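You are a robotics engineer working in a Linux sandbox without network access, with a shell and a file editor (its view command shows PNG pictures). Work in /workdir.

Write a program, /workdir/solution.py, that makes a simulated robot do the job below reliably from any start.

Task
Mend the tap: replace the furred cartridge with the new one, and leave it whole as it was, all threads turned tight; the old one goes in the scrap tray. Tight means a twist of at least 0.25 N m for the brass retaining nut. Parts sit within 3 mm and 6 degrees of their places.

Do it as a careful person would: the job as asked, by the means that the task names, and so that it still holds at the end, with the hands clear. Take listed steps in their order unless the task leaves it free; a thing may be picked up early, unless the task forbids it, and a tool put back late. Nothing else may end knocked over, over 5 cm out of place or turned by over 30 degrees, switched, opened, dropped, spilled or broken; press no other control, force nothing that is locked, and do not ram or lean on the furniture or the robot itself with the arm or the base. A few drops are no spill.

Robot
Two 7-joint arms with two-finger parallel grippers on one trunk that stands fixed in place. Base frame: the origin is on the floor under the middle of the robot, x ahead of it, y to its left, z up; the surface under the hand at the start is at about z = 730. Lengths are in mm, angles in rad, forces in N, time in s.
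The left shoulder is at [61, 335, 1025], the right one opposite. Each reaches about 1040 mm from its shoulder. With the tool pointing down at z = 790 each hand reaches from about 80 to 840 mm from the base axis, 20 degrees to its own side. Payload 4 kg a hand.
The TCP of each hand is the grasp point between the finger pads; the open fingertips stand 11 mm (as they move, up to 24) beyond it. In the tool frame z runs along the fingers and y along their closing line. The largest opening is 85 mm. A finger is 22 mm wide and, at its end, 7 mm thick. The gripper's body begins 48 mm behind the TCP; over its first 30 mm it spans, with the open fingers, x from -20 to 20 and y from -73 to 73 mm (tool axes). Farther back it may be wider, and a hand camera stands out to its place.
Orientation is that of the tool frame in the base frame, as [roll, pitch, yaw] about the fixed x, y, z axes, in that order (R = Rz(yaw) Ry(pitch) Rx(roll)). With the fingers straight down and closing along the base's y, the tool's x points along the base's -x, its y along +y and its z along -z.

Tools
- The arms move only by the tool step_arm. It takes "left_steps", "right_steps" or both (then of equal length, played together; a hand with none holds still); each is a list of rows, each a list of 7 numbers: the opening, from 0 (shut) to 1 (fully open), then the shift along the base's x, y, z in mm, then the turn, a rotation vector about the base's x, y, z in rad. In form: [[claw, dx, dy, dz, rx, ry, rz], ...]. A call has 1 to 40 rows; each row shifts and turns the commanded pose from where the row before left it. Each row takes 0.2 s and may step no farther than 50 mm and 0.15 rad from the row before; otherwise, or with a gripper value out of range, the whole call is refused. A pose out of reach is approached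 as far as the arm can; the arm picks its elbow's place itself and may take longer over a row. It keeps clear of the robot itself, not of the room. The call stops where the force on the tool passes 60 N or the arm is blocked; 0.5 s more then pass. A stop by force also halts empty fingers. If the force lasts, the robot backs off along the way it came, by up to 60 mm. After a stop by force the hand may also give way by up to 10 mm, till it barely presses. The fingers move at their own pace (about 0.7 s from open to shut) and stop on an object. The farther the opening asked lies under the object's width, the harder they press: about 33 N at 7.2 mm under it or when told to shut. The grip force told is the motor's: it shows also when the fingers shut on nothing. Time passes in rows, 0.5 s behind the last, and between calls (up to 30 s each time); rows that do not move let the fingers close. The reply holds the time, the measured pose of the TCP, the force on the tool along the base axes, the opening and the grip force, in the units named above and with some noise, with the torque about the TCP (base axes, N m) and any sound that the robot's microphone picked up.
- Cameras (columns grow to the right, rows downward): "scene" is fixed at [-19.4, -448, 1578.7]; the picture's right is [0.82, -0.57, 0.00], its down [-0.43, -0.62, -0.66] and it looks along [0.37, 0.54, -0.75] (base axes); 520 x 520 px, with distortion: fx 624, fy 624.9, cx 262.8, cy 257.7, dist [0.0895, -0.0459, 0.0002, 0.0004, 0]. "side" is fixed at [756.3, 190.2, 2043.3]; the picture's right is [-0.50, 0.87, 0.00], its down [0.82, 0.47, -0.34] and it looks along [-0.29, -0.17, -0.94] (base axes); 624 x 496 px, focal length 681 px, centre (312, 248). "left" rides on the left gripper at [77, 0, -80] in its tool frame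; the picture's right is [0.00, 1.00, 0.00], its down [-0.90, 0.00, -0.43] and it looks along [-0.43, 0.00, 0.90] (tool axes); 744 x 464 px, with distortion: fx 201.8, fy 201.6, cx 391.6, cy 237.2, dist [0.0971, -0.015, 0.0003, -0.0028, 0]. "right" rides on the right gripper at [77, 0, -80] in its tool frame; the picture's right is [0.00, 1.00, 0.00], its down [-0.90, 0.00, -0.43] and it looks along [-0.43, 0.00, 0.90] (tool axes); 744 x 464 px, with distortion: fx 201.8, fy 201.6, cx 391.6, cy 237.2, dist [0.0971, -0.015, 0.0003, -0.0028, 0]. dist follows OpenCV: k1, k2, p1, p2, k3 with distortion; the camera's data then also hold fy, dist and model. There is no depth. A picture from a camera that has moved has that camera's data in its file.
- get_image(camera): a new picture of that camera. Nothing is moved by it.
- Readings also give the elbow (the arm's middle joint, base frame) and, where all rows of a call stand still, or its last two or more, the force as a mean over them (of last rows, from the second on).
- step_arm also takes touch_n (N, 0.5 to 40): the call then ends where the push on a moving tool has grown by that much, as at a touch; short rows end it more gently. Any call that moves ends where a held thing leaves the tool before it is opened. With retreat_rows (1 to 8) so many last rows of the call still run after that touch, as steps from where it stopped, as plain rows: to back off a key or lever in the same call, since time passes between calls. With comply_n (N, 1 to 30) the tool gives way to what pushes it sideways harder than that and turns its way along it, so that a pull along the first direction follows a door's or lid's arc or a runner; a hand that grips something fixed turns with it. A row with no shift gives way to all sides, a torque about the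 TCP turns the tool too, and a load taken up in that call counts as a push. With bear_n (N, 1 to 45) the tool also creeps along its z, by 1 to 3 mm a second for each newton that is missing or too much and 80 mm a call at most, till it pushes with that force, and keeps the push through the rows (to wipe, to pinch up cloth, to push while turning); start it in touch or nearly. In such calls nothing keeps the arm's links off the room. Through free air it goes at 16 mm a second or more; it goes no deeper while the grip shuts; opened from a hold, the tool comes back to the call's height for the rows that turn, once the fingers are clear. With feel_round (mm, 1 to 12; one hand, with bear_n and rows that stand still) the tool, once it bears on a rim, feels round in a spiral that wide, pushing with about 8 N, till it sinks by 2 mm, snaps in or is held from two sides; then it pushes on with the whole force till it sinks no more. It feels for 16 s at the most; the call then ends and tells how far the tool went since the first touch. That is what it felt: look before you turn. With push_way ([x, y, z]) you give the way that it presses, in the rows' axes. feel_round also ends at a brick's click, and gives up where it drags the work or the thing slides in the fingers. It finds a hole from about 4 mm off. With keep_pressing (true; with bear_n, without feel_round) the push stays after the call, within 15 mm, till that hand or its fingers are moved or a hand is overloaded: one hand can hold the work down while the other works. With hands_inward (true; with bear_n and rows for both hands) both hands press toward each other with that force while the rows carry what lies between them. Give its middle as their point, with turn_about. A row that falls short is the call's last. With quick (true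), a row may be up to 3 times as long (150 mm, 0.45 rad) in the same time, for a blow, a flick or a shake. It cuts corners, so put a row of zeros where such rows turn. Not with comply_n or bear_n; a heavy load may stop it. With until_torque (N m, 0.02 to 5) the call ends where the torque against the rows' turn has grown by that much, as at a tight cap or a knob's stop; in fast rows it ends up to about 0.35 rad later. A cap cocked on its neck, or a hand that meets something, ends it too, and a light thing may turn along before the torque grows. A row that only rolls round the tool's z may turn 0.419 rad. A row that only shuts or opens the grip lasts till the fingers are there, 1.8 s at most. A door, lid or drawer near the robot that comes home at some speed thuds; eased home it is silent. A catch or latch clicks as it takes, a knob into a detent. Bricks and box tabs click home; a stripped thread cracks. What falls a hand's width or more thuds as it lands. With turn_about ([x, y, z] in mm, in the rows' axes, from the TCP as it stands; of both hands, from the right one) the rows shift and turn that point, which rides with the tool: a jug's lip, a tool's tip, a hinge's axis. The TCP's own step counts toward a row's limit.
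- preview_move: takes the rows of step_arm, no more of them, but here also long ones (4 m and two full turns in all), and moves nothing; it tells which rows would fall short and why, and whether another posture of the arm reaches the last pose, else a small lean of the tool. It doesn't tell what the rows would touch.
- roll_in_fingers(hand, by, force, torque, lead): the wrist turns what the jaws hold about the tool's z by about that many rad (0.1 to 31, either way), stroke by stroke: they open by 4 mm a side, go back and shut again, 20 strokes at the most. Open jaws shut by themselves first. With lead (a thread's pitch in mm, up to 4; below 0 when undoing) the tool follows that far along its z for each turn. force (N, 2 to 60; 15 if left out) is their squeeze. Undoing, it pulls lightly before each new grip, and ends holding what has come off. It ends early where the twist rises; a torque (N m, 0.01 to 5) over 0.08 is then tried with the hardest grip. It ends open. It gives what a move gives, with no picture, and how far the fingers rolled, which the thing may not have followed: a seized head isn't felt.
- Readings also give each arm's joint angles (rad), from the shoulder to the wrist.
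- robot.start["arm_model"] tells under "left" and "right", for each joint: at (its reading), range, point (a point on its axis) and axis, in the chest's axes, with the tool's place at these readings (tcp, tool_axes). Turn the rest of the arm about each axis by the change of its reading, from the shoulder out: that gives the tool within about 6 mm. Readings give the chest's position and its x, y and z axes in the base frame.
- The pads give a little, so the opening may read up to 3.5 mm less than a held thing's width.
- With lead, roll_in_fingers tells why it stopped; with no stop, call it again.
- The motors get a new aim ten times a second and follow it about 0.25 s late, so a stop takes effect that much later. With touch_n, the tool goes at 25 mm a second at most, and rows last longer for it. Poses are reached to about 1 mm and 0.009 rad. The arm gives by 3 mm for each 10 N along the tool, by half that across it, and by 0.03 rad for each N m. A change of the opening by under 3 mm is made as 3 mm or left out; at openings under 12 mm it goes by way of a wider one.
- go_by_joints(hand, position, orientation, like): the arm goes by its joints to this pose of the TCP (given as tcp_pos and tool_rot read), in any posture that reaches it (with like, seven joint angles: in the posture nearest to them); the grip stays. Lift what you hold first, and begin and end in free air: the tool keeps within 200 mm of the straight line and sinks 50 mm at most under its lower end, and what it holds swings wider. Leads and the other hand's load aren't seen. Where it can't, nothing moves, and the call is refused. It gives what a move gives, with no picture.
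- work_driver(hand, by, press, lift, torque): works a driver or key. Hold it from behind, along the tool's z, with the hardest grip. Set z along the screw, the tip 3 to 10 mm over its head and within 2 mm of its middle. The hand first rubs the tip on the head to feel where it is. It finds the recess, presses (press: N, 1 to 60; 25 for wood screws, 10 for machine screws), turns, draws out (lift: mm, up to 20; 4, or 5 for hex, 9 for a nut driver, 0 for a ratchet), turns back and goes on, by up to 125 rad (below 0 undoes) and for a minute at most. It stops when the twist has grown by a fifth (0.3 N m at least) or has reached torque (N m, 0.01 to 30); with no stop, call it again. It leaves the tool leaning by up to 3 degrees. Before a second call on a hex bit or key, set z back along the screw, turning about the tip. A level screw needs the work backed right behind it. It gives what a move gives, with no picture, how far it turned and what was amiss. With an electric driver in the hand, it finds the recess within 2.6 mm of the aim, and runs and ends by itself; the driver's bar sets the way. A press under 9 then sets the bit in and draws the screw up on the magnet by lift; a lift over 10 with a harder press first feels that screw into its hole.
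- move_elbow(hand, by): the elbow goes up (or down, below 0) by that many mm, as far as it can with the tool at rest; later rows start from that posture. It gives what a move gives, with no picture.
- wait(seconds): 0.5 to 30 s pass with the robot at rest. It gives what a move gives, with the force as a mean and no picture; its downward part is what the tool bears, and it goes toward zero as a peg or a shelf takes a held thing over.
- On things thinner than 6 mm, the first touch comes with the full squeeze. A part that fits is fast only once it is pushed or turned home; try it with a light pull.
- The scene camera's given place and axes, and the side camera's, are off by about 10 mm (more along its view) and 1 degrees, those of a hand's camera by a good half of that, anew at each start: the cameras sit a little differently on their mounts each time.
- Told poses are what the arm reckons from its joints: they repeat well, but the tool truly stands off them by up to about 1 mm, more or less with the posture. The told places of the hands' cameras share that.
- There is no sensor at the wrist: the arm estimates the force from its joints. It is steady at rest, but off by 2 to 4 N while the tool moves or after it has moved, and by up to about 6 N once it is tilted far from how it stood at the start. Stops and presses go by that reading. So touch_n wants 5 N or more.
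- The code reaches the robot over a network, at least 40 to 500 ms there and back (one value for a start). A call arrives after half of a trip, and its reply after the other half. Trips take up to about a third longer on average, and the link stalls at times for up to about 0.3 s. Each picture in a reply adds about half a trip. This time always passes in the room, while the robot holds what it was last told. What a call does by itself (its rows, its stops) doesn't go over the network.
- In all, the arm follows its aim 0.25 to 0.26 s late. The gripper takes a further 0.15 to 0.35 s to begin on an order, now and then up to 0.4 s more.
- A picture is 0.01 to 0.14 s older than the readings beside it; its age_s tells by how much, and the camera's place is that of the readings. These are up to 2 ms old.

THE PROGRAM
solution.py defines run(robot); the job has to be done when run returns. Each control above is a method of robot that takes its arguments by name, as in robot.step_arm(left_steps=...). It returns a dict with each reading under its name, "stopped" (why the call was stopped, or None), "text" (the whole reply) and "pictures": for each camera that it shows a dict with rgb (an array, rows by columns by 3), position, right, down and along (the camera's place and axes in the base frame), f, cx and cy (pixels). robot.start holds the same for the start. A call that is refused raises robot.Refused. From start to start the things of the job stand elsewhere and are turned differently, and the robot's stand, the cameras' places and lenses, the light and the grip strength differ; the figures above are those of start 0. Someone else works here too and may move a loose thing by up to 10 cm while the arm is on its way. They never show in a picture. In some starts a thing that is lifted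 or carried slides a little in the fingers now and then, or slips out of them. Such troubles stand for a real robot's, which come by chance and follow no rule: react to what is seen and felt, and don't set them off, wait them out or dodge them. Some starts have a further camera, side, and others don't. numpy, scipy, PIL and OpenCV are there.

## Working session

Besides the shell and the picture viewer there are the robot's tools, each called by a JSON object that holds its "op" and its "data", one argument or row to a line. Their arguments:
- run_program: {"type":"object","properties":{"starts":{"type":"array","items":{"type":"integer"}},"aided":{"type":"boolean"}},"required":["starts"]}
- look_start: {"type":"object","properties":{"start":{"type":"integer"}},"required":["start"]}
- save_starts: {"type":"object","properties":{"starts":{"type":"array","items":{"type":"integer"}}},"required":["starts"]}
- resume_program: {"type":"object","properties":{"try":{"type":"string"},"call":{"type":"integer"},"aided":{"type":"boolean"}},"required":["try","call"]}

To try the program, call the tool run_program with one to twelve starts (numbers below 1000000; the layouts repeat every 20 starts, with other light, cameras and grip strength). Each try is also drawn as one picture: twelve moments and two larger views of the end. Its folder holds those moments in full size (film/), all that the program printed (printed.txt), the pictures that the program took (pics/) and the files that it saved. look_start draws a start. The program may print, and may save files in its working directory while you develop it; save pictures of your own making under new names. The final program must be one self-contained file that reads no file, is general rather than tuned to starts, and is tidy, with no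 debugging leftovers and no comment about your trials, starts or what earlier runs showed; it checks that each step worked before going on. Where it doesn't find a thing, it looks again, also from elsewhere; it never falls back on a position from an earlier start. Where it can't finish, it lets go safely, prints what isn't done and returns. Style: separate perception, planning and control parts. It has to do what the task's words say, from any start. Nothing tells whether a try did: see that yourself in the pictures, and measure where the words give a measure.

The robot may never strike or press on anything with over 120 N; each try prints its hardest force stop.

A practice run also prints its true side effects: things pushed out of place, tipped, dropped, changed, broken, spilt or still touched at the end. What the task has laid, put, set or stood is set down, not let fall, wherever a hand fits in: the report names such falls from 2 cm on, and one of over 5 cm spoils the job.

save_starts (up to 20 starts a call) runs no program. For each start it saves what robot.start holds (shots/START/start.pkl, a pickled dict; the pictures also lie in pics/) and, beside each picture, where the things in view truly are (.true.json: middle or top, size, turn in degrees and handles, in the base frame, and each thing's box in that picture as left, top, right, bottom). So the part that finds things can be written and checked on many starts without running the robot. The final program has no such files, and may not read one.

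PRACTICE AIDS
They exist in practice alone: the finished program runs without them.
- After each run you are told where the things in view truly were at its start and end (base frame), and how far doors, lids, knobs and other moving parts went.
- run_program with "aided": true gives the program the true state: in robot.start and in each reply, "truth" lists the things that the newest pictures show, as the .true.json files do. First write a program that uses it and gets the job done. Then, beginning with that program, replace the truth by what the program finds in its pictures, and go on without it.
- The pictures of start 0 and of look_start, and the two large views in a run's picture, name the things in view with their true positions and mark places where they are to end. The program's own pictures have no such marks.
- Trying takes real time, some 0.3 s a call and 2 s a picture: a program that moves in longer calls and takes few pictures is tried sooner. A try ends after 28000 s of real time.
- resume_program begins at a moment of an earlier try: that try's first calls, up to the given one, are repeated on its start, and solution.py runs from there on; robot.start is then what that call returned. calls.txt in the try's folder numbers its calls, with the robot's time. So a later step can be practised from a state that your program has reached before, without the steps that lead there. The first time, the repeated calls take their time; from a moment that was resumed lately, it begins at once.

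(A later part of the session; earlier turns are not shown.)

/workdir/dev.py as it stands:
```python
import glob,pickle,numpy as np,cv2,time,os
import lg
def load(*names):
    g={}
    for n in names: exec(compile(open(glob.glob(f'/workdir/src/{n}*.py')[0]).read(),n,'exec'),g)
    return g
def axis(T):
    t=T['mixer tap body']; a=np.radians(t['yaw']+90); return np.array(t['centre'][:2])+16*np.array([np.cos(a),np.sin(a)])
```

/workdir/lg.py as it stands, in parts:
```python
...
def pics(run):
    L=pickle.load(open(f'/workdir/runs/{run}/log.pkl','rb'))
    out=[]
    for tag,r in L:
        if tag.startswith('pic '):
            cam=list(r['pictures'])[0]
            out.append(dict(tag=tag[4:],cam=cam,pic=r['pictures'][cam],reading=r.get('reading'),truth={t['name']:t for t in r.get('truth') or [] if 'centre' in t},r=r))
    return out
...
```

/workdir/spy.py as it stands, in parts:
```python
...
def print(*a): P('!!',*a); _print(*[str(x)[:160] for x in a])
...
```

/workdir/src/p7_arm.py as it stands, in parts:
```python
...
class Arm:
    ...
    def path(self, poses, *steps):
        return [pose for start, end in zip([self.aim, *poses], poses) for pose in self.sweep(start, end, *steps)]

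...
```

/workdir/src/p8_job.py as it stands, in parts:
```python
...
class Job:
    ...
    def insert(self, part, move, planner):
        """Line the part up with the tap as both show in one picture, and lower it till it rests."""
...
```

```bash
cd /workdir && cat src/p8_job.py; cat spy.py
```

```text
class Lost(Exception):
    """The job cannot go on."""


class Job:
    """Takes the tap apart and puts it together again, checking each step."""

    PITCH, STROKE = 1.5, 4.2        # the nut's thread in mm, and the turn of one stroke in rad
    TIGHT = 0.35                    # the twist in N m that the nut has to have borne

    def __init__(self, robot):
        self.robot, self.scene = robot, Scene()
        self.arms = [Arm(robot, "right"), Arm(robot, "left")]
        self.cameras = {}
        self.carrier = self.load = None     # the arm that carries a part, and that part in its tool frame
        self.steadier = None                # the arm that holds the tap down
        self.missing = {}                   # the things that have to be found anew, and where they last were

    # Getting about

    def travel(self, arm, goal, planner=None):
        planner = planner or Planner(self.scene)
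        arm.travel(*planner.route(arm, goal, self.load if arm is self.carrier else None))

    def send_home(self, arm):
        if not arm.is_home():
            self.travel(arm, arm.home)
            arm.go_home()

    def other(self, arm):
        return self.arms[arm is self.arms[0]]

    # Looking

    def picture(self, arm):
        return self.robot.get_image(camera=arm.hand)["pictures"][arm.hand]

    def look(self, arm):
        return self.cameras[arm].view(self.picture(arm), hand_body(arm.opening).at(arm.pose))

    def look_at(self, point, lean=0.0):
        """A view by the nearer hand from that point, or from as near to it as the hand can get."""
        arm = min(self.arms, key=lambda arm: np.linalg.norm(point - arm.shoulder))
        self.send_home(self.other(arm))
        arm.claw, planner = OPEN, Planner(self.scene)
        self.travel(arm, planner.vantage(arm, Pose(point, attitude(0, [0, -lean, 0]))), planner)
        return self.look(arm)

    def calibrate(self, arm):
        """Take pictures of the table till they tell how the hand's camera sits. Gives them as views."""
        shots = []
        for pose in (arm.home, Pose([520, 190 * arm.side, 1090], attitude(0, [0, -0.45, 0])),
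                     arm.home.raised(-100), Pose(arm.home.pos, attitude(-0.8 * arm.side))):
            arm.travel(pose)
            shots.append((self.picture(arm), hand_body(OPEN).at(arm.pose)))
            if len(shots) > 1:
                self.cameras[arm] = HandCamera([picture for picture, _ in shots], shots[0][1].pose, self.scene.table)
                if self.cameras[arm].trusted:
                    break
        arm.travel(arm.home)
        return [self.cameras[arm].view(*shot) for shot in shots]

    def survey(self):
        """Map the table and find what stands on it."""
        for arm in self.arms:
            arm.go_home()
        views = [view for arm in self.arms for view in self.calibrate(arm)]
        self.scene.map_table(views)
        for thing in (TAP, TRAY, BOARD, NEW):
            if not self.scene.spot(thing, views) and thing is not BOARD:
                self.find(thing, np.array([480.0, 0.0, 0.0]))
            if thing is TAP:
                self.scene.map_background()

    def find(self, thing, near):
        """Look for a thing from above that place, then from elsewhere, till close views confirm it."""
        if thing is not TAP:
            self.scene.forget(thing)
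        places = [near[:2], (480, 60), (480, -300), (480, 300), (330, -60), (600, -200), (600, 200), near[:2] - (60, 0)]
        for place in places:
            view = self.look_at(np.array([*place, self.scene.table + 250]), 0.3)
            for body in self.scene.suspects(thing, view):
                above = np.array([*body.middle()[:2], body.skin()[:, 2].max() + 90])
                views = [self.look_at(above + [0, aside, 0]) for aside in (-35, 35)]
                if self.scene.examine(thing, views, body.middle()):
                    return
        raise Lost(f"the {thing.name} is not to be found")

    def sight(self, thing, view):
        """Check that a thing is about where it was, and note where exactly."""
        thing = TAP if thing in self.scene.mounted else thing
        if not self.scene.follow(thing, view):
            self.missing[thing] = self.scene.bodies[thing].middle()
            raise Setback(f"the {thing.name} is not where it was")

    def sight_load(self, part, view):
        """Check that the part is still in the fingers, and note how."""
        arm = self.carrier
        match = self.scene.held(part, self.load.moved(arm.pose), view, arm.pose)
        if match.merit < SURE or arm.opening < 3:
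            raise Setback(f"the {part.name} is not in the fingers as it was")
        self.load = match.body.moved(arm.pose.inverse())

    # Taking

    def choose(self, part, goal, arms):
        """The best move that the robot can make, with the other arm out of its way."""
        fast = self.scene.is_fast(part)
        leans = LEANS if not fast else [0] if part is NUT else [PULLING_LEAN]
        planner = Planner(self.scene, part)
        for move in first(30, planner.plans(arms, goal, self.arms, leans)):
            if not self.steadier:
                self.send_home(self.other(move.arm))
            if move.arm.can_pass(planner.stations(move)[:3 if self.steadier else None]):
                return move, planner
        self.missing[part] = self.scene.bodies[part].middle()
        raise Setback(f"there is no way to move the {part.name}")

    def approach(self, part, goal):
        """Bring a hand over the part, and make sure of the part's place from there. Gives the move to be made."""
        move, planner = self.choose(part, goal, self.arms)
        arm = move.arm
        if self.scene.is_fast(part) and part is not NUT:
            self.send_home(arm)
            self.steady(self.other(arm))
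        for _ in range(3):
            arm.claw = move.opening
            self.travel(arm, move.pick.raised(HOVER), planner)
            self.sight(part, self.look(arm))
            move, planner = self.choose(part, goal, [arm])
            off = arm.pose.inverse() @ move.pick.raised(HOVER)
            if np.linalg.norm(off.pos) < 20 and np.trace(off.rot) > 2.9:
                return move, planner
        self.missing[part] = self.scene.bodies[part].middle()
        raise Setback(f"the {part.name} does not stay put")

    def take(self, part, move):
        """Grip the part, free it if it is fast, and lift it clear."""
        arm, body, fast = move.arm, self.scene.bodies[part], self.scene.is_fast(part)
        self.missing[part] = body.middle()
        arm.claw = move.opening
        arm.travel(move.pick.raised(HOVER - 5))
        arm.travel(move.pick.raised(8), pace=5, touch_n=10)
        arm.travel(move.pick, pace=4, touch_n=10)
        arm.centre(move.pick)
        arm.grip(0)
        if not arm.holds(move.width):
            raise Setback(f"the fingers shut to {arm.opening} mm on the {part.name}")
        load = self.scene.refine(part, body, [self.look(arm)], 3, 0.1).body.moved(arm.pose.inverse())
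        if fast and part is NUT:
            self.unscrew(move)
        elif fast:
            self.pull(part, move)
        self.scene.forget(part)
        arm.travel(arm.aim.raised(self.scene.way_out(load.moved(arm.pose))), pace=5, touch_n=14)
        self.carrier, self.load = arm, load
        self.release_tap()

    def steady(self, arm):
        """Hold the tap's slab down with the shut fingertips, from the arm's own side."""
        arm.claw, rot = 0, attitude(0, [-0.55 * arm.side, 0, 0])

        def post(height):
            tip = self.scene.bodies[TAP].pose.outward(np.array([-46, 48 * arm.side, 26 + height]))
            return Pose(tip - rot[:, 2] * fingertip(0), rot)

        self.travel(arm, post(160))
        self.sight(TAP, self.look(arm))
        self.steadier = arm
        arm.travel(post(160), post(40), post(12))
        if not arm.feel(post(-12), 6):
            raise Setback("the slab was not felt")
        for _ in range(6):
            if arm.support < 14:
                arm.rise(-1.5)

    def release_tap(self):
        """Draw back the hand that holds the tap down."""
        arm, self.steadier = self.steadier, None
        if arm:
            clear = arm.aim.raised(15).shifted(-200 * arm.aim.rot[:, 2])
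            if not arm.move(arm.aim.raised(15), clear):
                arm.travel(clear)
            self.send_home(arm)

    def pull(self, part, move):
        arm = move.arm
        start = arm.pose.pos[2]
        while arm.holds(move.width) and arm.support > -48 and not arm.stopped:
            arm.rise(2)
            if "pop" in arm.heard or arm.pose.pos[2] - start > 15:
                return
        raise Setback(f"the {part.name} does not come off")

    def regrip(self, move, wound):
        """Let go of the nut, turn the hand till it is wound so far, and grip again."""
        arm = move.arm
        arm.grip(move.opening)
        arm.roll(wound - arm.wound(arm.aim))
        arm.centre(Pose(self.scene.seat(NUT).pos, arm.aim.rot))
        arm.grip(0)

    def unscrew(self, move):
        """Undo the nut stroke by stroke till it follows a light pull."""
        arm = move.arm
        for _ in range(9):
            self.regrip(move, -self.STROKE / 2)
            arm.roll(self.STROKE, self.PITCH)
            height, support = arm.pose.pos[2], arm.support
            arm.rise(4)
            if arm.pose.pos[2] - height > 2.5 and support - arm.support < 5:
                return
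            arm.rise(-4)
        raise Setback("the nut does not come off")

    # Putting down

    def set_down(self, part, move, planner, base):
        """Lower the part till it rests on the table or, if that is the base, in the tray."""
        arm = move.arm
        for _ in range(4):
            self.travel(arm, move.place(self.load.pose).raised(32), planner)
            view = self.look(arm)
            self.sight_load(part, view)
            if base is TRAY:
                before = self.scene.bodies[TRAY].pose.pos
                self.sight(TRAY, view)
                shift = self.scene.bodies[TRAY].pose.pos - before
                move, planner = replace(move, put=move.put.moved(Pose(shift))), Planner(self.scene, part)
                if np.linalg.norm(shift) > 12:
                    continue
            place = move.place(self.load.pose)
            arm.travel(place.raised(26))
            if arm.feel(place.raised(-8)) and abs(arm.pose.pos[2] - place.pos[2]) < 5 and arm.holds(move.width):
                self.open_hand(move)
                self.scene.note(part, move.put.pose)
                return
        raise Setback(f"the {part.name} does not come to rest where it should")

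    def open_hand(self, move):
        move.arm.grip(move.opening)
        self.carrier = self.load = None
        move.arm.travel(move.arm.aim.raised(HOVER), pace=20)

    def insert(self, part, move, planner):
        """Line the part up with the tap as both show in one picture, and lower it till it rests."""
        arm = move.arm
        entry = self.scene.way_out(move.put)
        for aside in [0, 0] + [1.5 * level(angle) for angle in (0, np.pi, np.pi / 2, -np.pi / 2)]:
            before = move.put.pose.pos
            self.travel(arm, move.place(self.load.pose).shifted([-35, 0, entry + 5]), planner)
            view = self.look(arm)
            self.sight_load(part, view)
            self.sight(TAP, view)
            seat, planner = self.scene.seat(part), Planner(self.scene, part)
            move = replace(move, put=move.put.at(seat if part.symmetry else Pose(seat.pos, move.put.pose.rot)))
            if np.linalg.norm(seat.pos - before) > 10:
                continue
            place = move.place(self.load.pose).shifted(aside)
            arm.travel(place.raised(entry).shifted([-35, 0, 0]), place.raised(entry))
            for height in np.linspace(entry - 10, -5, int(entry / 14) + 2):
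                arm.centre(place)
                if arm.feel(place.raised(height)):
                    break
            if abs(arm.pose.pos[2] - place.pos[2] - part.proud) < 2.5 and arm.holds(move.width):
                return
            arm.travel(place.raised(entry), pace=5, touch_n=14)
        raise Setback(f"the {part.name} does not go onto the tap")

    def screw(self, move):
        """Run the nut down its thread, then twist it tight."""
        arm = move.arm
        for stroke in range(10):
            self.regrip(move, self.STROKE / 2)
            arm.rise(-1)
            if arm.roll(-self.STROKE, self.PITCH, until_torque=0.45):
                arm.rise(1)
            elif self.tighten(move):
                if stroke < 2:
                    raise Setback("the nut sits cocked on its thread")
                return
        raise Setback("the nut does not get tight")

    def tighten(self, move):
        """Twist the nut in small steps. Tells whether it bore the twist, judged by what letting go relieves."""
        arm = move.arm
        self.regrip(move, 0)
        slack = arm.twist
        for _ in range(15):
            if arm.twist - slack < self.TIGHT + 0.07:
                arm.roll(-0.025)
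        taut = arm.twist
        arm.grip(move.opening)
        return taut - arm.twist > self.TIGHT

    def press(self, arm, part):
        """Press a part home with the fingertips, which are set to clear the spindle."""
        arm.grip(28 if part is DOME else 10)
        top = self.scene.seat(part).pos + UP * (part.shape.points[:, 2].max() + fingertip(arm.claw))
        arm.travel(Pose(top + UP * 10, arm.aim.rot))
        if not arm.feel(arm.aim.raised(-16), 6):
            raise Setback(f"the {part.name} was not felt")
        for _ in range(12):
            if "snap" not in arm.heard and arm.support < 46:
                arm.rise(-3)
        clear = Pose(top + UP * 35, arm.aim.rot)
        if not arm.move(clear, pace=12):
            arm.travel(clear)

    def mount(self, part, move, planner):
        """Put the part in its place on the tap, make it fast and look that it sits there."""
        arm = move.arm
        self.insert(part, move, planner)
        self.carrier = self.load = None
        self.missing[part] = self.scene.seat(part).pos
        self.scene.note(part, self.scene.seat(part))
        if part is NUT:
            self.screw(move)
        self.open_hand(move)
        if part in (DOME, LEVER):
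            self.press(arm, part)
        self.scene.mounted.append(part)
        if part is NUT:
            self.send_home(arm)
        self.travel(arm, Pose(self.scene.bodies[TAP].pose.pos + UP * 205, attitude(0)))
        view = self.look(arm)
        self.sight(TAP, view)
        if not self.scene.is_seated(part, view):
            raise Setback(f"the {part.name} does not sit in its place")

    # The job as a whole

    def let_go(self, part):
        """Set down what is still carried, open the hands and take them home."""
        arm = self.carrier
        if arm:
            arm.grip(0)
            if arm.opening > 3:
                planner = Planner(self.scene, part)
                arm.move(*planner.way_down(arm, self.load))
                arm.feel(arm.aim.raised(self.scene.table - arm.aim.pos[2]))
            self.missing[part] = arm.pose.pos
        self.carrier = self.load = None
        for arm in self.arms:
            if arm is not self.steadier and not arm.is_home():
                arm.grip(max(arm.claw, arm.opening + 15))
                arm.rise(HOVER, pace=20)
        self.release_tap()
        for arm in self.arms:
            self.send_home(arm)

    def advance(self, part, goal):
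        """Make one move with the part. Tells whether that was the last."""
        for thing in sorted(self.missing, key=lambda thing: thing.seat):
            self.find(thing, self.missing[thing])
            del self.missing[thing]
        move, planner = self.approach(part, goal)
        self.take(part, move)
        if move.final and goal is TAP:
            self.mount(part, move, planner)
        else:
            self.set_down(part, move, planner, goal if move.final else None)
            self.sight(part, self.look(move.arm))
        del self.missing[part]
        return move.final and (goal is not TRAY or self.scene.is_scrapped(part))

    def bring(self, part, goal):
        """Get a part to its goal (TAP, TRAY, or None for the table), however often it has to be taken anew."""
        for _ in range(12):
            try:
                if self.advance(part, goal):
                    return
            except (Setback, self.robot.Refused) as setback:
                print(f"Trying again: {setback}")
                with contextlib.suppress(Setback, self.robot.Refused):
                    self.let_go(part)
        raise Lost(f"the {part.name} could not be brought to its place")


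def run(robot):
    job = Job(robot)
    steps = ([(part, None, "take off") for part in COVERS] + [(OLD, TRAY, "scrap")]
             + [(part, TAP, "fit") for part in (NEW, *reversed(COVERS))])
    try:
        job.survey()
        while steps:
            job.bring(*steps[0][:2])
            steps.pop(0)
        print("The tap is mended.")
    except (Lost, Setback, robot.Refused) as trouble:
        print(f"Stopped: {trouble}. Not done: " + ", ".join(f"{verb} the {part.name}" for part, _, verb in steps))
    with contextlib.suppress(Setback, robot.Refused):
        for arm in job.arms:
            job.send_home(arm)
import pickle,time,traceback,sys
LOG=[]; T={}; OUT=[]
TN={LEVER:'chrome tap lever',DOME:'chrome dome cover',LIMITER:'red limiter ring',NUT:'brass retaining nut',PRESSURE_RING:'black pressure ring',OLD:'furred cartridge',NEW:'new cartridge',TAP:'mixer tap body',TRAY:'scrap tray',BOARD:'spares board'}
def P(*a): OUT.append(' '.join(str(x) for x in a))
def where():
    f=sys._getframe(2); n=[]
    while f:
        if f.f_code.co_qualname.startswith('Job.') and '<' not in f.f_code.co_qualname: n.append(f.f_code.co_name)
        f=f.f_back
    return '/'.join(n[::-1][1:] or n)
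class Spy:
    def __init__(s,robot): s.r=robot; s.start=robot.start; s.Refused=robot.Refused; s.last=robot.start; s.n=0; s.note(robot.start,'start')
    def note(s,r,tag):
        for t in r.get('truth') or []:
            if 'centre' in t: T[t['name']]=t
        LOG.append((tag,{k:v for k,v in r.items() if k!='text'}))
    def __getattr__(s,n):
        def f(**kw):
            s.n+=1; tag=where(); HOOK(s,n,kw,tag)
            r=dict(getattr(s.r,n)(**kw))
            if n=='get_image': r['reading']={k:v for k,v in s.last.items() if k!='pictures'}; s.note(r,'pic '+tag); P('  #%d pic%d'%(s.n,sum(t.startswith('pic') for t,_ in LOG)-1),tag)
            elif n=='preview_move':
                if 'fall short' in r['text']: P('  #%d preview'%s.n,r['text'][:200])
            else:
                s.last=r; s.note(r,tag); h=kw.get('hand') or ('left' if 'left_steps' in kw else 'right')
                P('  #%d t%.0f'%(s.n,r['time_s']),tag,h[0],r[h+'_tcp_pos'],'F',r[h+'_ft_force'],'Tz',r[h+'_wrist_torque'][2],'op',r[h+'_opening'],(r['stopped'] or '')[28:70],r.get('heard') or '','REACH' if 'out of reach' in r['text'] else '')
            return r
        return f
def HOOK(s,n,kw,tag): pass
def terr(thing,body):
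    t=T.get(TN[thing]); p=thing.shape.points
    return '' if not t else 'err %s tilt %.0f/%s'%(np.round(body.pose.outward((p.min(0)+p.max(0))/2)-t['centre'],1),np.degrees(body.tilt()),t['tilt'])
def wrapm(cls,name,after):
    old=getattr(cls,name)
    def new(self,*a,**k):
        t=time.process_time(); r=old(self,*a,**k); after(self,r,time.process_time()-t,*a); return r
    setattr(cls,name,new)
LAST=[None]
_fit=fit
def fit(*a,**k): m=_fit(*a,**k); LAST.append(m); del LAST[:-9]; return m
ms=lambda m:'m%.2f(e%.2f w%.2f c%.2f s%.2f)'%(m.merit,m.edges,m.worst,m.colours,m.share)
wrapm(Scene,'follow',lambda s,r,t,th,v:P('* follow',th.name,r,ms(LAST[-2] if th is TAP else LAST[-1]),terr(th,s.bodies[th]),'%.0fs'%t))
wrapm(Scene,'search',lambda s,r,t,th,*a:P('* search',th.name,[ms(m)+' '+str(np.round(m.body.middle())) for m in r[:1]],terr(th,r[0].body) if r else '','%.0fs'%t))
wrapm(Scene,'examine',lambda s,r,t,th,*a:P('* examine',th.name,r,LAST[-1] and ms(LAST[-1]),terr(th,s.bodies[th]) if r else ''))
wrapm(Scene,'held',lambda s,r,t,th,b,v,h:P('* held',th.name,ms(LAST[-8]),'->',ms(r),'moved',np.round(r.body.middle()-b.middle(),1),'%.1fdeg'%np.degrees(np.linalg.norm(turn_between(b.pose.rot,r.body.pose.rot))),terr(th,r.body)))
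wrapm(Scene,'is_seated',lambda s,r,t,th,v:P('* seated',th.name,r,ms(LAST[-1]),np.round(LAST[-1].body.pose.pos-s.seat(th).pos,1),T.get(TN[th],{}).get('foot_top_z')))
wrapm(Job,'choose',lambda s,r,t,th,*a:P('* plan',th.name,r[0].arm.hand,np.round(r[0].pick.pos),np.round(np.r_[yaw_and_swing(r[0].pick.rot)][:3],2),'->',np.round(r[0].put.pose.pos),'%.0f'%np.degrees(r[0].put.tilt()),r[0].final,'%.1fs'%t))
_print=print
def print(*a): P('!!',*a); _print(*[str(x)[:160] for x in a])
_run=run
def run(robot):
    try: _run(Spy(robot))
    except Exception: P(traceback.format_exc()); _print(traceback.format_exc()[-300:])
    P('cpu',time.process_time())
    pickle.dump(LOG,open('log.pkl','wb')); open('out.txt','w').write('\n'.join(OUT))
```

```bash
cd /workdir && ls runs/023* | head -30; cat fx.py lg.py st.py mv.sh | head -120
```

```text
runs/023_start66:
calls.txt
film
film.png
log.pkl
out.txt
pics
printed.txt
solution.py

runs/023_start67:
calls.txt
film
film.png
log.pkl
out.txt
pics
printed.txt
solution.py

runs/023_start68:
calls.txt
film
film.png
log.pkl
out.txt
pics
printed.txt
solution.py

from dev import *
globals().update(load('p0','p1','p2','p3','p4','p5','p6','p7','p8')); exec(open('/workdir/shapes0.py').read())
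NOM=Pose([76.6,0,-79.8],np.array([[0,1,0],[-0.9025,0,-0.4307],[-0.4307,0,0.9025]]).T)
def calib(pics):
    V=[View(p,NOM) for p in pics]; A=NOM.rot.T
    m=fit(finger_edges(),V,[],shifts(18,A),.5); m=fit(m.body,V,[],shifts(1.2,A)+turns(.03,A),.04)
    return m.body.pose.inverse()@NOM,m.edges
try: M=pickle.load(open('/workdir/mounts2.pkl','rb'))
except Exception: M={}
def views(run):
    P=[p for p in lg.pics(run) if p['cam'] in('left','right')]; W={}; T={}
    for p in P:
        if (run,p['cam']) not in M:
            C=[q for q in P if q['tag'] in('cal','ready') and q['cam']==p['cam']]
            m,e=calib([C[i]['pic'] for i in (0,5)]); print(run,p['cam'],e); M[run,p['cam']]=(m.pos,m.rot); pickle.dump(M,open('/workdir/mounts2.pkl','wb'))
        H=hand_of(p); v=View(p['pic'],H.pose@Pose(*M[run,p['cam']]),None,[H])
        if p['cam'] not in W:
            g=level_grid(np.arange(330,600,8.),np.arange(-450,450,8.),730)
            W[p['cam']]=np.median(v.sample(v.rgb,g)[v.shows(g,[])],0)
        v.wood=W[p['cam']]; p['view']=v; T.update(p['truth']); p['T']=dict(T)
    return P
def overlay(v,body,cover=[],half=48,sc=4,txt='',dots=True):
    e=body.marks(v.eye)[0]; px=v.project(e[v.shows(e,cover+[body])])
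    c=np.round(v.project(body.middle()[None])[0]).astype(int).clip(-50,700)
    big=cv2.copyMakeBorder(v.rgb.astype(np.uint8),400,400,400,400,0)
    im=cv2.resize(big[c[1]-half+400:c[1]+half+400,c[0]-half+400:c[0]+half+400],None,fx=sc,fy=sc,interpolation=cv2.INTER_CUBIC)
    if dots:
        for q in (px-c+half+.5)*sc: 
            q=np.round(q-.5).astype(int)
            if 0<=q.min() and q.max()<len(im)-1: im[q[1]:q[1]+1+(sc>2),q[0]:q[0]+1+(sc>2)]=(0,255,0)
    cv2.putText(im,txt,(3,13),0,0.45,(255,255,0),1); return im

TN={LEVER:'chrome tap lever',DOME:'chrome dome cover',LIMITER:'red limiter ring',NUT:'brass retaining nut',PRESSURE_RING:'black pressure ring',OLD:'furred cartridge',NEW:'new cartridge',TAP:'mixer tap body',TRAY:'scrap tray',BOARD:'spares board'}
def boxc(thing,body):
    p=thing.shape.points; return body.pose.outward((p.min(0)+p.max(0))/2)
def err(thing,m,T):
    t=T.get(TN[thing]); 
    return '%s e%.2f c%.2f d%s tilt %.0f/%s'%(thing.name[:7],m.edges,m.colours,np.round(boxc(thing,m.body)-t['centre']).astype(int) if t else '?',np.degrees(m.body.tilt()),t and t['tilt'])
def views2(run):
    P=lg.pics(run); C={}; T={}
    for p in P:
        if p['cam'] not in C:
            q=[x for x in P if x['cam']==p['cam']][:2]; C[p['cam']]=HandCamera([x['pic'] for x in q],hand_of(q[0]).pose,730)
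        p['view']=C[p['cam']].view(p['pic'],hand_of(p)); T.update(p['truth']); p['T']=dict(T)
    return P
def agreement(body,view,cover,ch,blur):
    s=Sighting(body,view,cover).agreement(body,ch,1e-3); return s[0,0],s[0,1],s[2,0],s[2,1]
ms=lambda m:'m%.2f(e%.2f w%.2f c%.2f s%.2f)'%(m.merit,m.edges,m.worst,m.colours,m.share)
def scene2(P):
    S=Scene(); V=[p['view'] for p in P[:4]]; S.map_table(V); T=P[3]['T']
    for th in (TAP,TRAY,BOARD): S.note(th,tpose(T[TN[th]]))
    S.map_background(); return S
import pickle,numpy as np,cv2
def pics(run):
    L=pickle.load(open(f'/workdir/runs/{run}/log.pkl','rb'))
    out=[]
    for tag,r in L:
        if tag.startswith('pic '):
            cam=list(r['pictures'])[0]
            out.append(dict(tag=tag[4:],cam=cam,pic=r['pictures'][cam],reading=r.get('reading'),truth={t['name']:t for t in r.get('truth') or [] if 'centre' in t},r=r))
    return out
def sheet(ims,nc,path='/workdir/view/a.png',tags=None,sc=1):
    ims=[cv2.resize(np.ascontiguousarray(i),None,fx=sc,fy=sc,interpolation=cv2.INTER_CUBIC) for i in ims]
    if tags:
        for i,t in zip(ims,tags): cv2.putText(i,t,(3,13),0,0.45,(255,255,0),1)
    while len(ims)%nc: ims.append(ims[0]*0)
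    cv2.imwrite(path,np.vstack([np.hstack(ims[i:i+nc]) for i in range(0,len(ims),nc)])[:,:,::-1])
import re,sys,glob,collections,numpy as np
D=collections.defaultdict(list)
for f in sorted(sum([glob.glob(f'/workdir/runs/{r}*/out.txt') for r in sys.argv[1:]],[])):
    tag=''
    for l in open(f):
        m=re.match(r'\s+#\d+ pic\d+ (\S+)',l)
        if m: tag=[x for x in m[1].split('/') if x not in('look','picture','advance','look_at')]; tag=tag[-1] if tag else 'after'
        m=re.match(r'\* (follow|held|seated|examine) (.*?) (True|False|m\d).*m(-?[\d.]+)\(e(\S+) w(\S+) c(\S+) s([\d.]+)\)(.*)',l)
        if m:
            e=re.search(r'err \[(.*?)\]',m[9]) or re.search(r'\[(.*?)\]',m[9]); e=[float(x) for x in e[1].split()] if e else [np.nan]*3
            D[m[1],m[2],tag].append([float(m[i]) for i in range(4,9)]+e)
for k,v in sorted(D.items()):
    v=np.array(v); print('%-44s n%-3d m%.2f/%.2f e%.2f w%.2f c%.2f s%.2f'%(' '.join(k),len(v),v[:,0].min(),np.median(v[:,0]),*v[:,1:5].min(0)),'mean',np.round(np.nanmean(v[:,5:],0),1),'max',np.round(np.nanmax(np.abs(v[:,5:]),0),1))
for f in $(ls /workdir/runs/$1*/out.txt); do python - $f <<'P'
import re,sys
f=sys.argv[1]; prev=''
for l in open(f):
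    m=re.match(r'\* held (.*?) m(\S+?)\(.*-> m(\S+?)\(.*moved \[(.*?)\] (\S+)deg (.*)',l)
    if m and (max(abs(float(x)) for x in m[4].split())>1.6 or float(m[5])>2 or float(m[3])<.33): print(f.split('/')[-2],m[1],m[2],m[3],m[4],m[5],m[6])
    if 'left the tool' in l and '#' in l and 'press' not in l: print(f.split('/')[-2],l.strip()[:110])
P
done
```

View /workdir/start0/pics/000_scene.png

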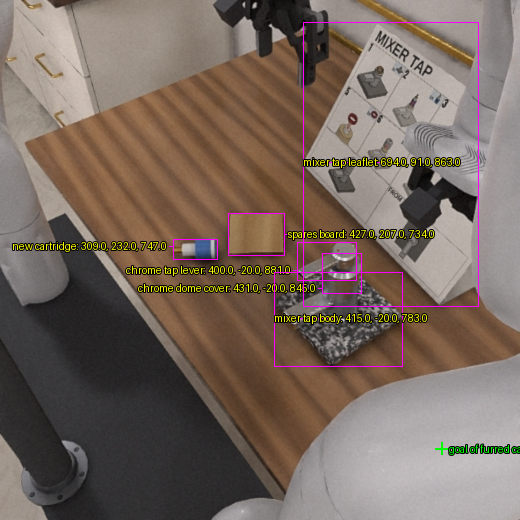

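```bash
cd /workdir && python st.py 023; grep -h '!!' runs/023*/out.txt; grep -n -B3 -A3 'follow tap False' runs/023*/out.txt | cut -c1-220
```

```text
examine lever find                           n1   m0.68/0.68 e0.71 w0.53 c0.69 s1.00 mean [ 0.3  0.2 -1. ] max [0.3 0.2 1. ]
examine limiter ring find                    n1   m0.55/0.55 e0.55 w0.55 c0.90 s1.00 mean [ 0.9 -1.1  0.5] max [0.9 1.1 0.5]
examine tap find                             n1   m0.45/0.45 e0.45 w0.43 c0.92 s0.99 mean [ 1.2  0.2 -0.5] max [1.2 0.2 0.5]
follow dome cover after                      n9   m0.54/0.65 e0.54 w0.52 c0.37 s0.59 mean [-0.3  0.2  0. ] max [1.6 1.  0. ]
follow dome cover approach                   n9   m0.52/0.65 e0.65 w0.59 c0.32 s1.00 mean [-0.5  0.4  0. ] max [2. 1. 0.]
follow furred cartridge after                n8   m0.41/0.46 e0.41 w0.36 c0.65 s1.00 mean [ 0.  -0.   0.5] max [0.8 0.9 0.5]
follow lever after                           n9   m0.38/0.55 e0.57 w0.38 c0.78 s0.41 mean [-0.2 -0.1 -1. ] max [2. 1. 1.]
follow lever approach                        n12  m0.26/0.70 e0.26 w0.36 c0.57 s0.76 mean [-0.1 -0.5 -1. ] max [1.2 2.3 1. ]
follow limiter ring after                    n8   m0.47/0.49 e0.47 w0.47 c0.72 s1.00 mean [0.4 0.  0.5] max [1.1 0.8 0.5]
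follow limiter ring approach                 n9   m0.47/0.50 e0.47 w0.46 c0.74 s1.00 mean [ 0.6 -0.1  0.5] max [1.3 0.7 0.5]
follow new cartridge after                   n4   m0.53/0.56 e0.53 w0.48 c0.55 s1.00 mean [-0.6  0.2  0.4] max [1.2 0.5 0.5]
follow new cartridge approach                n12  m0.46/0.54 e0.46 w0.40 c0.62 s1.00 mean [-0.3 -0.2  0.3] max [1.2 1.1 1. ]
follow pressure ring after                   n8   m0.57/0.61 e0.57 w0.52 c0.61 s1.00 mean [-0.3 -0.3 -0.2] max [1.4 1.4 0.2]
follow pressure ring approach                n12  m0.16/0.61 e0.17 w0.14 c0.26 s0.59 mean [-0.9 -0.2 -0.2] max [5.1 2.9 0.2]
follow retaining nut after                   n8   m0.66/0.79 e0.66 w0.69 c0.89 s1.00 mean [-0.4  0.   0.2] max [1.3 0.9 0.2]
follow retaining nut approach                n8   m0.67/0.78 e0.67 w0.68 c0.89 s1.00 mean [-0.4  0.3  0.2] max [1.2 0.9 0.2]
follow scrap tray set_down                   n8   m0.38/0.42 e0.38 w0.36 c0.71 s0.74 mean [ 0.6 -0.2  0. ] max [1.7 1.5 0. ]
follow tap approach                          n49  m0.23/0.47 e0.28 w0.24 c0.61 s0.44 mean [-0.4  0.1 -0.5] max [2.8 1.  0.5]
follow tap insert                            n51  m0.36/0.42 e0.36 w0.37 c0.59 s1.00 mean [-0.5  0.2 -0.5] max [2.9 1.1 0.5]
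follow tap mount                             n48  m0.40/0.47 e0.40 w0.36 c0.63 s0.89 mean [-0.6  0.2 -0.5] max [2.7 0.9 0.5]
follow tap steady                            n17  m0.39/0.43 e0.39 w0.37 c0.71 s0.99 mean [-0.7  0.1 -0.5] max [1.7 1.5 0.5]
held dome cover insert                       n9   m0.55/0.74 e0.61 w0.55 c0.36 s0.99 mean [-1.2 -0.1 -0.3] max [2.1 0.5 0.9]
held dome cover set_down                     n9   m0.54/0.68 e0.59 w0.57 c0.33 s0.55 mean [-0.1  0.  -0.7] max [1.5 0.7 1.4]
held furred cartridge set_down               n8   m0.36/0.53 e0.36 w0.27 c0.53 s0.76 mean [ 0.4  0.  -0.4] max [1.5 0.8 3.8]
held lever insert                            n8   m0.52/0.61 e0.52 w0.40 c0.64 s0.83 mean [-0.3 -0.  -0.8] max [1.  1.  1.6]
held lever set_down                          n9   m0.35/0.47 e0.37 w0.35 c0.67 s0.41 mean [-0.3 -0.  -0.2] max [1.5 2.7 0.8]
held limiter ring insert                     n8   m0.48/0.50 e0.48 w0.38 c0.81 s0.94 mean [ 0.2 -0.   0.4] max [1.1 0.8 1. ]
held limiter ring set_down                   n8   m0.44/0.56 e0.47 w0.34 c0.65 s0.94 mean [0.4 0.2 0.2] max [1.1 1.3 0.6]
held new cartridge insert                    n9   m0.39/0.45 e0.39 w0.38 c0.72 s0.86 mean [-0.6 -0.  -0.2] max [1.4 1.3 1.4]
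held new cartridge set_down                  n4   m0.45/0.50 e0.45 w0.42 c0.55 s0.89 mean [-0.2  0.  -0.6] max [1.3 0.5 1.5]
held pressure ring insert                    n8   m0.52/0.56 e0.53 w0.40 c0.81 s0.94 mean [-0.3 -0.1  0. ] max [1.7 0.9 0.7]
held pressure ring set_down                  n8   m0.56/0.59 e0.60 w0.43 c0.72 s0.92 mean [-0.8 -0.1 -0.7] max [1.2 0.8 1.3]
held retaining nut insert                    n9   m0.63/0.71 e0.63 w0.57 c0.86 s0.63 mean [-0.4 -0.2 -0.3] max [1.2 1.2 1.3]
held retaining nut set_down                  n8   m0.67/0.74 e0.67 w0.62 c0.67 s0.64 mean [-0.4 -0.1 -0.4] max [1.6 0.8 0.8]
seated dome cover mount                      n8   m0.55/0.60 e0.55 w0.52 c0.84 s0.90 mean [ 0.   0.  -0.1] max [0.  0.  0.2]
seated lever mount                           n8   m0.37/0.51 e0.37 w0.32 c0.89 s0.69 mean [ 0.   0.1 -0.5] max [0.  0.5 0.8]
seated limiter ring mount                    n8   m0.41/0.44 e0.41 w0.40 c0.58 s0.77 mean [0.  0.  0.5] max [0.  0.  0.9]
seated new cartridge mount                   n8   m0.43/0.45 e0.43 w0.33 c0.69 s0.69 mean [0.  0.  0.1] max [0.  0.  0.8]
seated pressure ring mount                   n8   m0.31/0.39 e0.34 w0.25 c0.71 s0.57 mean [0.  0.  0.7] max [0.  0.  2.3]
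seated retaining nut mount                   n8   m0.41/0.42 e0.41 w0.37 c0.65 s0.85 mean [ 0.   0.  -1.2] max [0. 0. 2.]
!! The tap is mended.
!! The tap is mended.
!! The tap is mended.
!! The tap is mended.
!! Trying again: the fingers shut to 0.0 mm on the limiter ring
!! The tap is mended.
!! The tap is mended.
!! Trying again: the fingers shut to 0.0 mm on the lever
!! The tap is mended.
!! Trying again: the tap is not where it was
!! The tap is mended.
runs/023_start85/out.txt-28-  #23 t79 advance/approach/travel r [523.0, -69.7, 949.5] F [-1.2, 0.9, 0.4] Tz 0.05 op 58.5   
runs/023_start85/out.txt-29-  #24 pic5 advance/approach/look/picture
runs/023_start85/out.txt-30-* search tap ['m0.26(e0.35 w0.32 c0.78 s0.45) [527. -69. 799.]'] err [ 0.3  0.6 -0.5] tilt 0/0 3s
runs/023_start85/out.txt:31:* follow tap False m0.23(e0.28 w0.33 c0.79 s0.48) err [-0.7 -0.  -0.5] tilt 0/0 3s
runs/023_start85/out.txt-32-!! Trying again: the tap is not where it was
runs/023_start85/out.txt-33-  #25 t84 let_go r [522.6, -69.8, 949.3] F [-0.6, 1.4, 0.4] Tz -0.01 op 74.4   
runs/023_start85/out.txt-34-  #26 t86 let_go r [523.5, -70.3, 1004.2] F [-2.5, 0.6, -0.8] Tz 0.01 op 74.4   
```

```bash
cd /workdir && grep -n 'insert\|mount' runs/023_start67/out.txt | cut -c1-190 | sed -n 1,75p
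```

```text
230:  #204 t386 advance/mount/insert/travel l [445.5, 80.6, 920.0] F [-0.8, 0.3, -0.4] Tz -0.01 op 22.1   
231:  #205 pic32 advance/mount/insert/look/picture
234:  #206 t387 advance/mount/insert l [481.2, 79.9, 914.0] F [-2.0, -0.1, 0.0] Tz -0.06 op 22.1   
235:  #207 t388 advance/mount/insert l [481.8, 81.0, 913.8] F [-2.1, 0.0, 0.1] Tz -0.07 op 22.1   
236:  #208 t389 advance/mount/insert l [481.7, 81.1, 913.7] F [-2.1, -0.1, 0.0] Tz -0.08 op 22.1   
237:  #209 t390 advance/mount/insert l [481.7, 81.1, 913.8] F [-2.0, 0.0, 0.1] Tz -0.07 op 22.1   
238:  #210 t392 advance/mount/insert l [481.3, 79.9, 904.9] F [-1.6, 0.0, 0.4] Tz -0.07 op 22.1   
239:  #211 t393 advance/mount/insert l [482.3, 80.5, 905.1] F [-1.6, -0.1, 0.9] Tz 0.04 op 22.1   
240:  #212 t394 advance/mount/insert l [482.2, 80.5, 904.9] F [-1.5, 0.0, 0.9] Tz 0.05 op 22.1   
241:  #213 t395 advance/mount/insert l [481.5, 79.9, 904.5] F [-1.4, 0.0, 1.3] Tz 0.05 op 22.1   
242:  #214 t396 advance/mount/insert l [480.8, 80.6, 894.8] F [-4.6, 0.7, 4.6] Tz -0.09 op 22.1   
243:  #215 t397 advance/mount/insert l [480.5, 80.8, 894.3] F [-5.4, 0.3, 2.2] Tz -0.06 op 22.1   
244:  #216 t398 advance/mount/insert l [480.9, 80.7, 893.3] F [-4.2, 0.3, 1.8] Tz -0.06 op 22.1   
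245:  #217 t399 advance/mount/insert l [481.0, 80.7, 893.4] F [-5.2, 0.7, 2.9] Tz -0.06 op 22.1   
246:  #218 t401 advance/mount/insert l [481.0, 80.9, 882.5] F [-7.4, 0.3, 2.0] Tz -0.12 op 22.1   
247:  #219 t402 advance/mount/insert l [481.0, 81.0, 882.2] F [-7.3, 0.4, 2.6] Tz -0.12 op 22.1   
248:  #220 t402 advance/mount/insert l [481.2, 80.5, 882.3] F [-7.0, 0.2, 0.7] Tz -0.1 op 22.1   
249:  #221 t404 advance/mount/insert l [481.3, 81.1, 882.3] F [-7.5, 0.3, 0.0] Tz -0.21 op 22.1   
250:  #222 t405 advance/mount/insert l [480.8, 80.9, 874.2] F [-2.0, -0.8, -0.7] Tz -0.13 op 22.1 : the force on the tool changed by as much  
251:  #223 t408 advance/mount/insert l [481.4, 80.6, 914.5] F [-0.9, -0.6, 0.0] Tz -0.19 op 22.1   
252:  #224 t410 advance/mount/insert/travel l [447.3, 80.8, 919.7] F [-1.4, -1.2, -0.2] Tz -0.06 op 22.1   
253:  #225 pic33 advance/mount/insert/look/picture
256:  #226 t411 advance/mount/insert l [480.7, 80.5, 913.9] F [-1.1, -1.0, -1.3] Tz -0.09 op 22.1   
257:  #227 t412 advance/mount/insert l [482.1, 81.3, 914.3] F [-0.7, -1.0, -0.8] Tz -0.16 op 22.1   
258:  #228 t413 advance/mount/insert l [481.3, 80.7, 913.7] F [-0.6, -0.9, -1.1] Tz -0.11 op 22.1   
259:  #229 t415 advance/mount/insert l [481.3, 80.9, 904.6] F [-0.7, -0.4, -1.1] Tz -0.04 op 22.1   
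260:  #230 t416 advance/mount/insert l [481.7, 81.3, 894.1] F [-0.6, -0.2, 0.3] Tz -0.09 op 22.1   
261:  #231 t417 advance/mount/insert l [481.7, 81.1, 894.4] F [-0.2, -0.3, 0.2] Tz -0.08 op 22.1   
262:  #232 t418 advance/mount/insert l [481.1, 80.5, 894.2] F [-0.8, -1.0, 0.2] Tz -0.12 op 22.1   
263:  #233 t419 advance/mount/insert l [480.9, 80.8, 893.9] F [-0.7, 0.4, 0.3] Tz -0.05 op 22.1   
264:  #234 t421 advance/mount/insert l [481.3, 80.5, 883.0] F [-1.2, -0.7, 0.4] Tz -0.11 op 22.1   
265:  #235 t422 advance/mount/insert l [481.1, 80.5, 872.4] F [-1.9, -1.7, 0.3] Tz -0.09 op 22.1   
266:  #236 t423 advance/mount/insert l [481.2, 80.5, 872.0] F [-1.4, -1.3, -0.5] Tz -0.04 op 22.1   
267:  #237 t425 advance/mount/insert l [481.0, 80.5, 865.6] F [-1.6, -0.8, 1.1] Tz -0.02 op 22.1 : the force on the tool changed by as much  
268:  #238 t427 advance/mount/open_hand l [481.0, 80.5, 865.7] F [-1.2, -1.1, 0.8] Tz -0.04 op 42.3   
269:  #239 t428 advance/mount/open_hand l [481.5, 80.9, 920.9] F [-1.6, -0.5, 1.0] Tz -0.14 op 42.3   
270:  #240 t430 advance/mount/travel l [481.7, 80.2, 935.3] F [-1.2, -0.8, 1.2] Tz -0.06 op 42.3   
271:  #241 pic34 advance/mount/look/picture
291:  #256 t455 advance/mount/insert/travel l [445.5, 79.3, 927.0] F [-1.4, -0.8, 0.1] Tz -0.01 op 34.7   
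292:  #257 pic38 advance/mount/insert/look/picture
295:  #258 t457 advance/mount/insert l [480.4, 80.6, 920.7] F [-1.5, -1.5, 0.5] Tz -0.01 op 34.7   
296:  #259 t458 advance/mount/insert l [480.8, 80.2, 921.4] F [-1.0, -1.7, -0.6] Tz -0.11 op 34.7   
297:  #260 t459 advance/mount/insert l [480.1, 80.7, 911.6] F [-1.5, -1.2, 1.0] Tz -0.08 op 34.7   
298:  #261 t460 advance/mount/insert l [481.0, 79.3, 912.1] F [-1.6, -1.2, 0.9] Tz -0.09 op 34.7   
299:  #262 t461 advance/mount/insert l [480.0, 79.8, 911.7] F [-1.6, -0.7, 0.5] Tz -0.15 op 34.7   
300:  #263 t462 advance/mount/insert l [480.5, 79.9, 911.6] F [-1.1, -0.7, 0.7] Tz -0.17 op 34.7   
301:  #264 t463 advance/mount/insert l [481.1, 80.1, 900.8] F [-1.2, -1.9, 1.1] Tz -0.09 op 34.7   
302:  #265 t464 advance/mount/insert l [480.5, 80.0, 901.0] F [-1.5, -1.7, 0.7] Tz -0.07 op 34.7   
303:  #266 t466 advance/mount/insert l [480.3, 80.2, 891.4] F [-1.2, -1.1, 1.1] Tz -0.11 op 34.7   
304:  #267 t467 advance/mount/insert l [480.1, 80.0, 880.2] F [-1.0, -0.9, 2.5] Tz -0.1 op 34.7   
305:  #268 t468 advance/mount/insert l [480.2, 80.0, 880.0] F [-0.8, -0.7, 2.5] Tz -0.11 op 34.7   
306:  #269 t469 advance/mount/insert l [481.1, 80.5, 870.3] F [-0.7, -0.9, 1.4] Tz -0.08 op 34.7   
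307:  #270 t470 advance/mount/insert l [480.1, 80.0, 870.1] F [-1.1, -0.7, 1.5] Tz -0.19 op 34.7   
308:  #271 t471 advance/mount/insert l [480.2, 80.0, 870.1] F [-0.8, -0.4, 1.5] Tz -0.16 op 34.7   
309:  #272 t473 advance/mount/insert l [480.7, 80.3, 864.8] F [-0.8, -0.2, 1.8] Tz 0.0 op 34.7 : the force on the tool changed by as much  
310:  #273 t474 advance/mount/open_hand l [480.8, 80.2, 864.8] F [-0.9, -0.4, 1.3] Tz 0.0 op 55.2   
311:  #274 t476 advance/mount/open_hand l [480.9, 80.4, 919.6] F [-2.0, -0.8, 0.5] Tz -0.1 op 55.2   
312:  #275 t478 advance/mount/travel l [480.4, 80.5, 935.0] F [-1.7, -0.2, 0.6] Tz -0.12 op 55.2   
313:  #276 pic39 advance/mount/look/picture
328:  #288 t497 advance/mount/insert/travel l [445.8, 80.5, 926.4] F [-2.1, 0.7, -0.6] Tz -0.1 op 49.2   
329:  #289 pic42 advance/mount/insert/look/picture
332:  #290 t499 advance/mount/insert l [480.7, 80.1, 921.4] F [-1.4, -0.7, 0.6] Tz -0.05 op 49.2   
333:  #291 t500 advance/mount/insert l [480.7, 80.2, 921.6] F [-1.5, -0.2, 0.7] Tz -0.02 op 49.2   
334:  #292 t501 advance/mount/insert l [480.7, 80.1, 921.3] F [-1.7, -0.9, 0.1] Tz -0.05 op 49.2   
335:  #293 t502 advance/mount/insert l [481.2, 80.8, 922.2] F [-1.3, -0.2, 0.2] Tz -0.1 op 49.2   
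336:  #294 t503 advance/mount/insert l [480.0, 80.6, 911.5] F [-1.3, 0.0, 0.2] Tz -0.08 op 49.2   
337:  #295 t504 advance/mount/insert l [480.2, 80.7, 911.9] F [-1.3, 0.0, 0.4] Tz -0.09 op 49.2   
338:  #296 t505 advance/mount/insert l [480.7, 81.2, 912.2] F [-1.3, -0.9, -0.4] Tz -0.01 op 49.2   
339:  #297 t506 advance/mount/insert l [481.0, 80.3, 912.8] F [-2.5, -0.3, 0.5] Tz -0.1 op 49.2   
340:  #298 t508 advance/mount/insert l [480.8, 81.1, 898.4] F [-1.4, -1.2, 0.3] Tz -0.05 op 49.2   
341:  #299 t509 advance/mount/insert l [480.8, 81.3, 898.0] F [-1.1, -0.9, 0.6] Tz -0.02 op 49.2   
342:  #300 t510 advance/mount/insert l [481.1, 80.4, 898.8] F [-1.6, -0.6, 0.5] Tz 0.0 op 49.2   
343:  #301 t511 advance/mount/insert l [481.2, 80.3, 898.1] F [-1.6, -0.9, 0.2] Tz -0.09 op 49.2   
344:  #302 t512 advance/mount/insert l [480.1, 80.4, 885.9] F [-1.2, 0.0, -0.2] Tz -0.11 op 49.2   
345:  #303 t513 advance/mount/insert l [480.1, 80.4, 885.7] F [-1.1, -0.5, -0.4] Tz -0.08 op 49.2   
```

```bash
cd /workdir && grep -h '^\* plan' runs/023_start85/out.txt | uniq | awk 'NR%2==1' | cut -c1-150; python - <<'P'
import json
d=json.load(open('/workdir/shots/0/pics/000_scene.true.json')) if __import__('os').path.exists('/workdir/shots/0/pics/000_scene.true.json') else None
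print(str(d)[:1500])
P
ls shots | head -3; ls shots/0 shots/0/pics; python - <<'P'
import sys; sys.path.insert(0,'/workdir')
import lg
P=lg.pics('023_start85')
for i in (8,14,20,26,len(P)-1):
    print(i,P[i]['tag'][-40:],{k[:12]:(v.get('yaw',v.get('turn')),v.get('tilt')) for k,v in P[i]['truth'].items()})
print(P[-1]['truth']['chrome dome cover'])
P
```

```text
* plan lever right [523. -70. 895.] [ 0.01  0.01 -0.66] -> [542.  69. 730.] 0 True 0.1s
* plan lever right [523. -69. 895.] [ 0.    0.   -0.66] -> [542.  69. 730.] 0 True 0.1s
* plan dome cover right [525. -70. 850.] [-0.    0.   -0.66] -> [654.  69. 730.] 0 True 0.1s
* plan limiter ring right [532. -70. 876.] [ 0.  0. -0.] -> [ 393. -135.  730.] 0 True 0.1s
* plan pressure ring right [532. -70. 864.] [ 0.  0. -0.] -> [363. -54. 730.] 0 True 0.1s
* plan furred cartridge right [533. -70. 867.] [ 0.  0. -0.] -> [ 535. -311.  734.] 0 True 0.1s
* plan new cartridge left [517. 188. 762.] [ 0.24  0.   -0.  ] -> [323.  81. 747.] 90 False 0.6s
* plan new cartridge left [352.  80. 758.] [ 0.   -0.    0.66] -> [366.  51. 730.] 0 False 0.1s
* plan pressure ring right [364. -63. 755.] [ 0.  0. -0.] -> [532. -70. 839.] 0 True 0.1s
* plan limiter ring right [ 394. -136.  755.] [ 0.  0. -0.] -> [532. -70. 851.] 0 True 0.1s
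* plan dome cover left [656.  71. 761.] [-2.62  0.    0.  ] -> [532. -70. 822.] 0 True 0.1s
* plan lever left [543.  70. 755.] [-0.06 -0.    0.  ] -> [530. -70. 868.] 0 True 0.1s
{'time_s': 0.0, 'things': [{'name': 'new cartridge', 'centre': [309.0, 232.0, 747.0], 'size': [35.0, 35.0, 79.0], 'yaw': 56.0, 'tilt': 90, 'foot_top_z': [727.0, 768.0], 'box': [173, 239, 217, 259]}, {'name': 'chrome dome cover', 'centre': [431.0, -20.0, 845.0], 'size': [58.0, 58.0, 45.0], 'yaw': -90.0, 'tilt': 0, 'foot_top_z': [822.0, 867.0], 'box': [322, 253, 361, 293]}, {'name': 'chrome tap lever', 'centre': [400.0, -20.0, 881.0], 'size': [38.0, 101.0, 26.0], 'yaw': -90.0, 'tilt': 0, 'foot_top_z': [868.0, 894.0], 'box': [297, 242, 356, 280]}, {'name': 'scrap tray', 'top': [407.0, -274.0, 734.0], 'size': [120.0, 100.0], 'yaw': -119.0}, {'name': 'scrap tray', 'centre': [407.0, -274.0, 744.0], 'size': [130.0, 110.0, 28.0], 'yaw': -119.0, 'tilt': 0, 'foot_top_z': [730.0, 758.0]}, {'name': 'mixer tap body', 'centre': [415.0, -20.0, 783.0], 'size': [150.0, 182.0, 105.0], 'yaw': -90.0, 'tilt': 0, 'foot_top_z': [730.0, 835.0], 'box': [274, 272, 402, 366]}, {'name': 'spares board', 'centre': [427.0, 207.0, 734.0], 'size': [100.0, 100.0, 8.0], 'yaw': -126.0, 'tilt': 0, 'foot_top_z': [730.0, 738.0], 'box': [228, 213, 284, 255]}, {'name': 'mixer tap leaflet', 'centre': [694.0, 91.0, 863.0], 'size': [420.0, 193.0, 265.0], 'yaw': -95.0, 'tilt': 0, 'foot_top_z': [730.0, 995.0], 'box': [303, 22, 478, 306]}]}
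0
1
10
shots/0:
pics
start.pkl

shots/0/pics:
000_left.json
000_left.png
000_left.true.json
000_right.json
000_right.png
000_right.true.json
000_scene.json
000_scene.png
000_scene.true.json
000_side.json
000_side.png
000_side.true.json
8 advance/find/look_at/look/picture {'new cartridg': (104.0, 90), 'chrome dome ': (-90.0, 0), 'chrome tap l': (-90.0, 0), 'mixer tap bo': (-90.0, 0), 'mixer tap le': (-98.0, 0), 'spares board': (-78.0, 0), 'scrap tray': (-123.0, 0)}
14 advance/approach/steady/look/picture {'new cartridg': (104.0, 90), 'red limiter ': (-90.0, 0), 'chrome dome ': (-90.0, 0), 'chrome tap l': (-94.0, 0), 'furred cartr': (-90.0, 0), 'mixer tap bo': (-90.0, 0), 'spares board': (-78.0, 0), 'mixer tap le': (-98.0, 0), 'scrap tray': (-123.0, 0)}
20 advance/take/look/picture {'new cartridg': (104.0, 90), 'red limiter ': (-89.0, 0), 'brass retain': (-89.0, 0), 'chrome dome ': (-90.0, 0), 'chrome tap l': (-94.0, 0), 'furred cartr': (-90.0, 0), 'mixer tap bo': (-90.0, 0), 'mixer tap le': (-98.0, 0), 'scrap tray': (-123.0, 0), 'spares board': (-78.0, 0)}
26 advance/look/picture {'new cartridg': (104.0, 90), 'red limiter ': (-89.0, 0), 'brass retain': (-114.0, 0), 'chrome dome ': (-90.0, 0), 'chrome tap l': (-94.0, 0), 'furred cartr': (-90.0, 0), 'scrap tray': (-123.0, 0), 'mixer tap bo': (-90.0, 0), 'spares board': (-78.0, 0), 'mixer tap le': (-98.0, 0)}
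68 advance/mount/look/picture {'new cartridg': (166.0, 0), 'red limiter ': (-89.0, 0), 'brass retain': (-128.0, 0), 'chrome dome ': (60.0, 0), 'chrome tap l': (-91.0, 0), 'furred cartr': (-90.0, 0), 'mixer tap bo': (-91.0, 0), 'mixer tap le': (-98.0, 0), 'scrap tray': (-123.0, 0), 'spares board': (-78.0, 0)}
{'name': 'chrome dome cover', 'centre': [531.0, -70.0, 845.0], 'size': [58.0, 58.0, 45.0], 'yaw': 60.0, 'tilt': 0, 'foot_top_z': [822.0, 867.0]}
```

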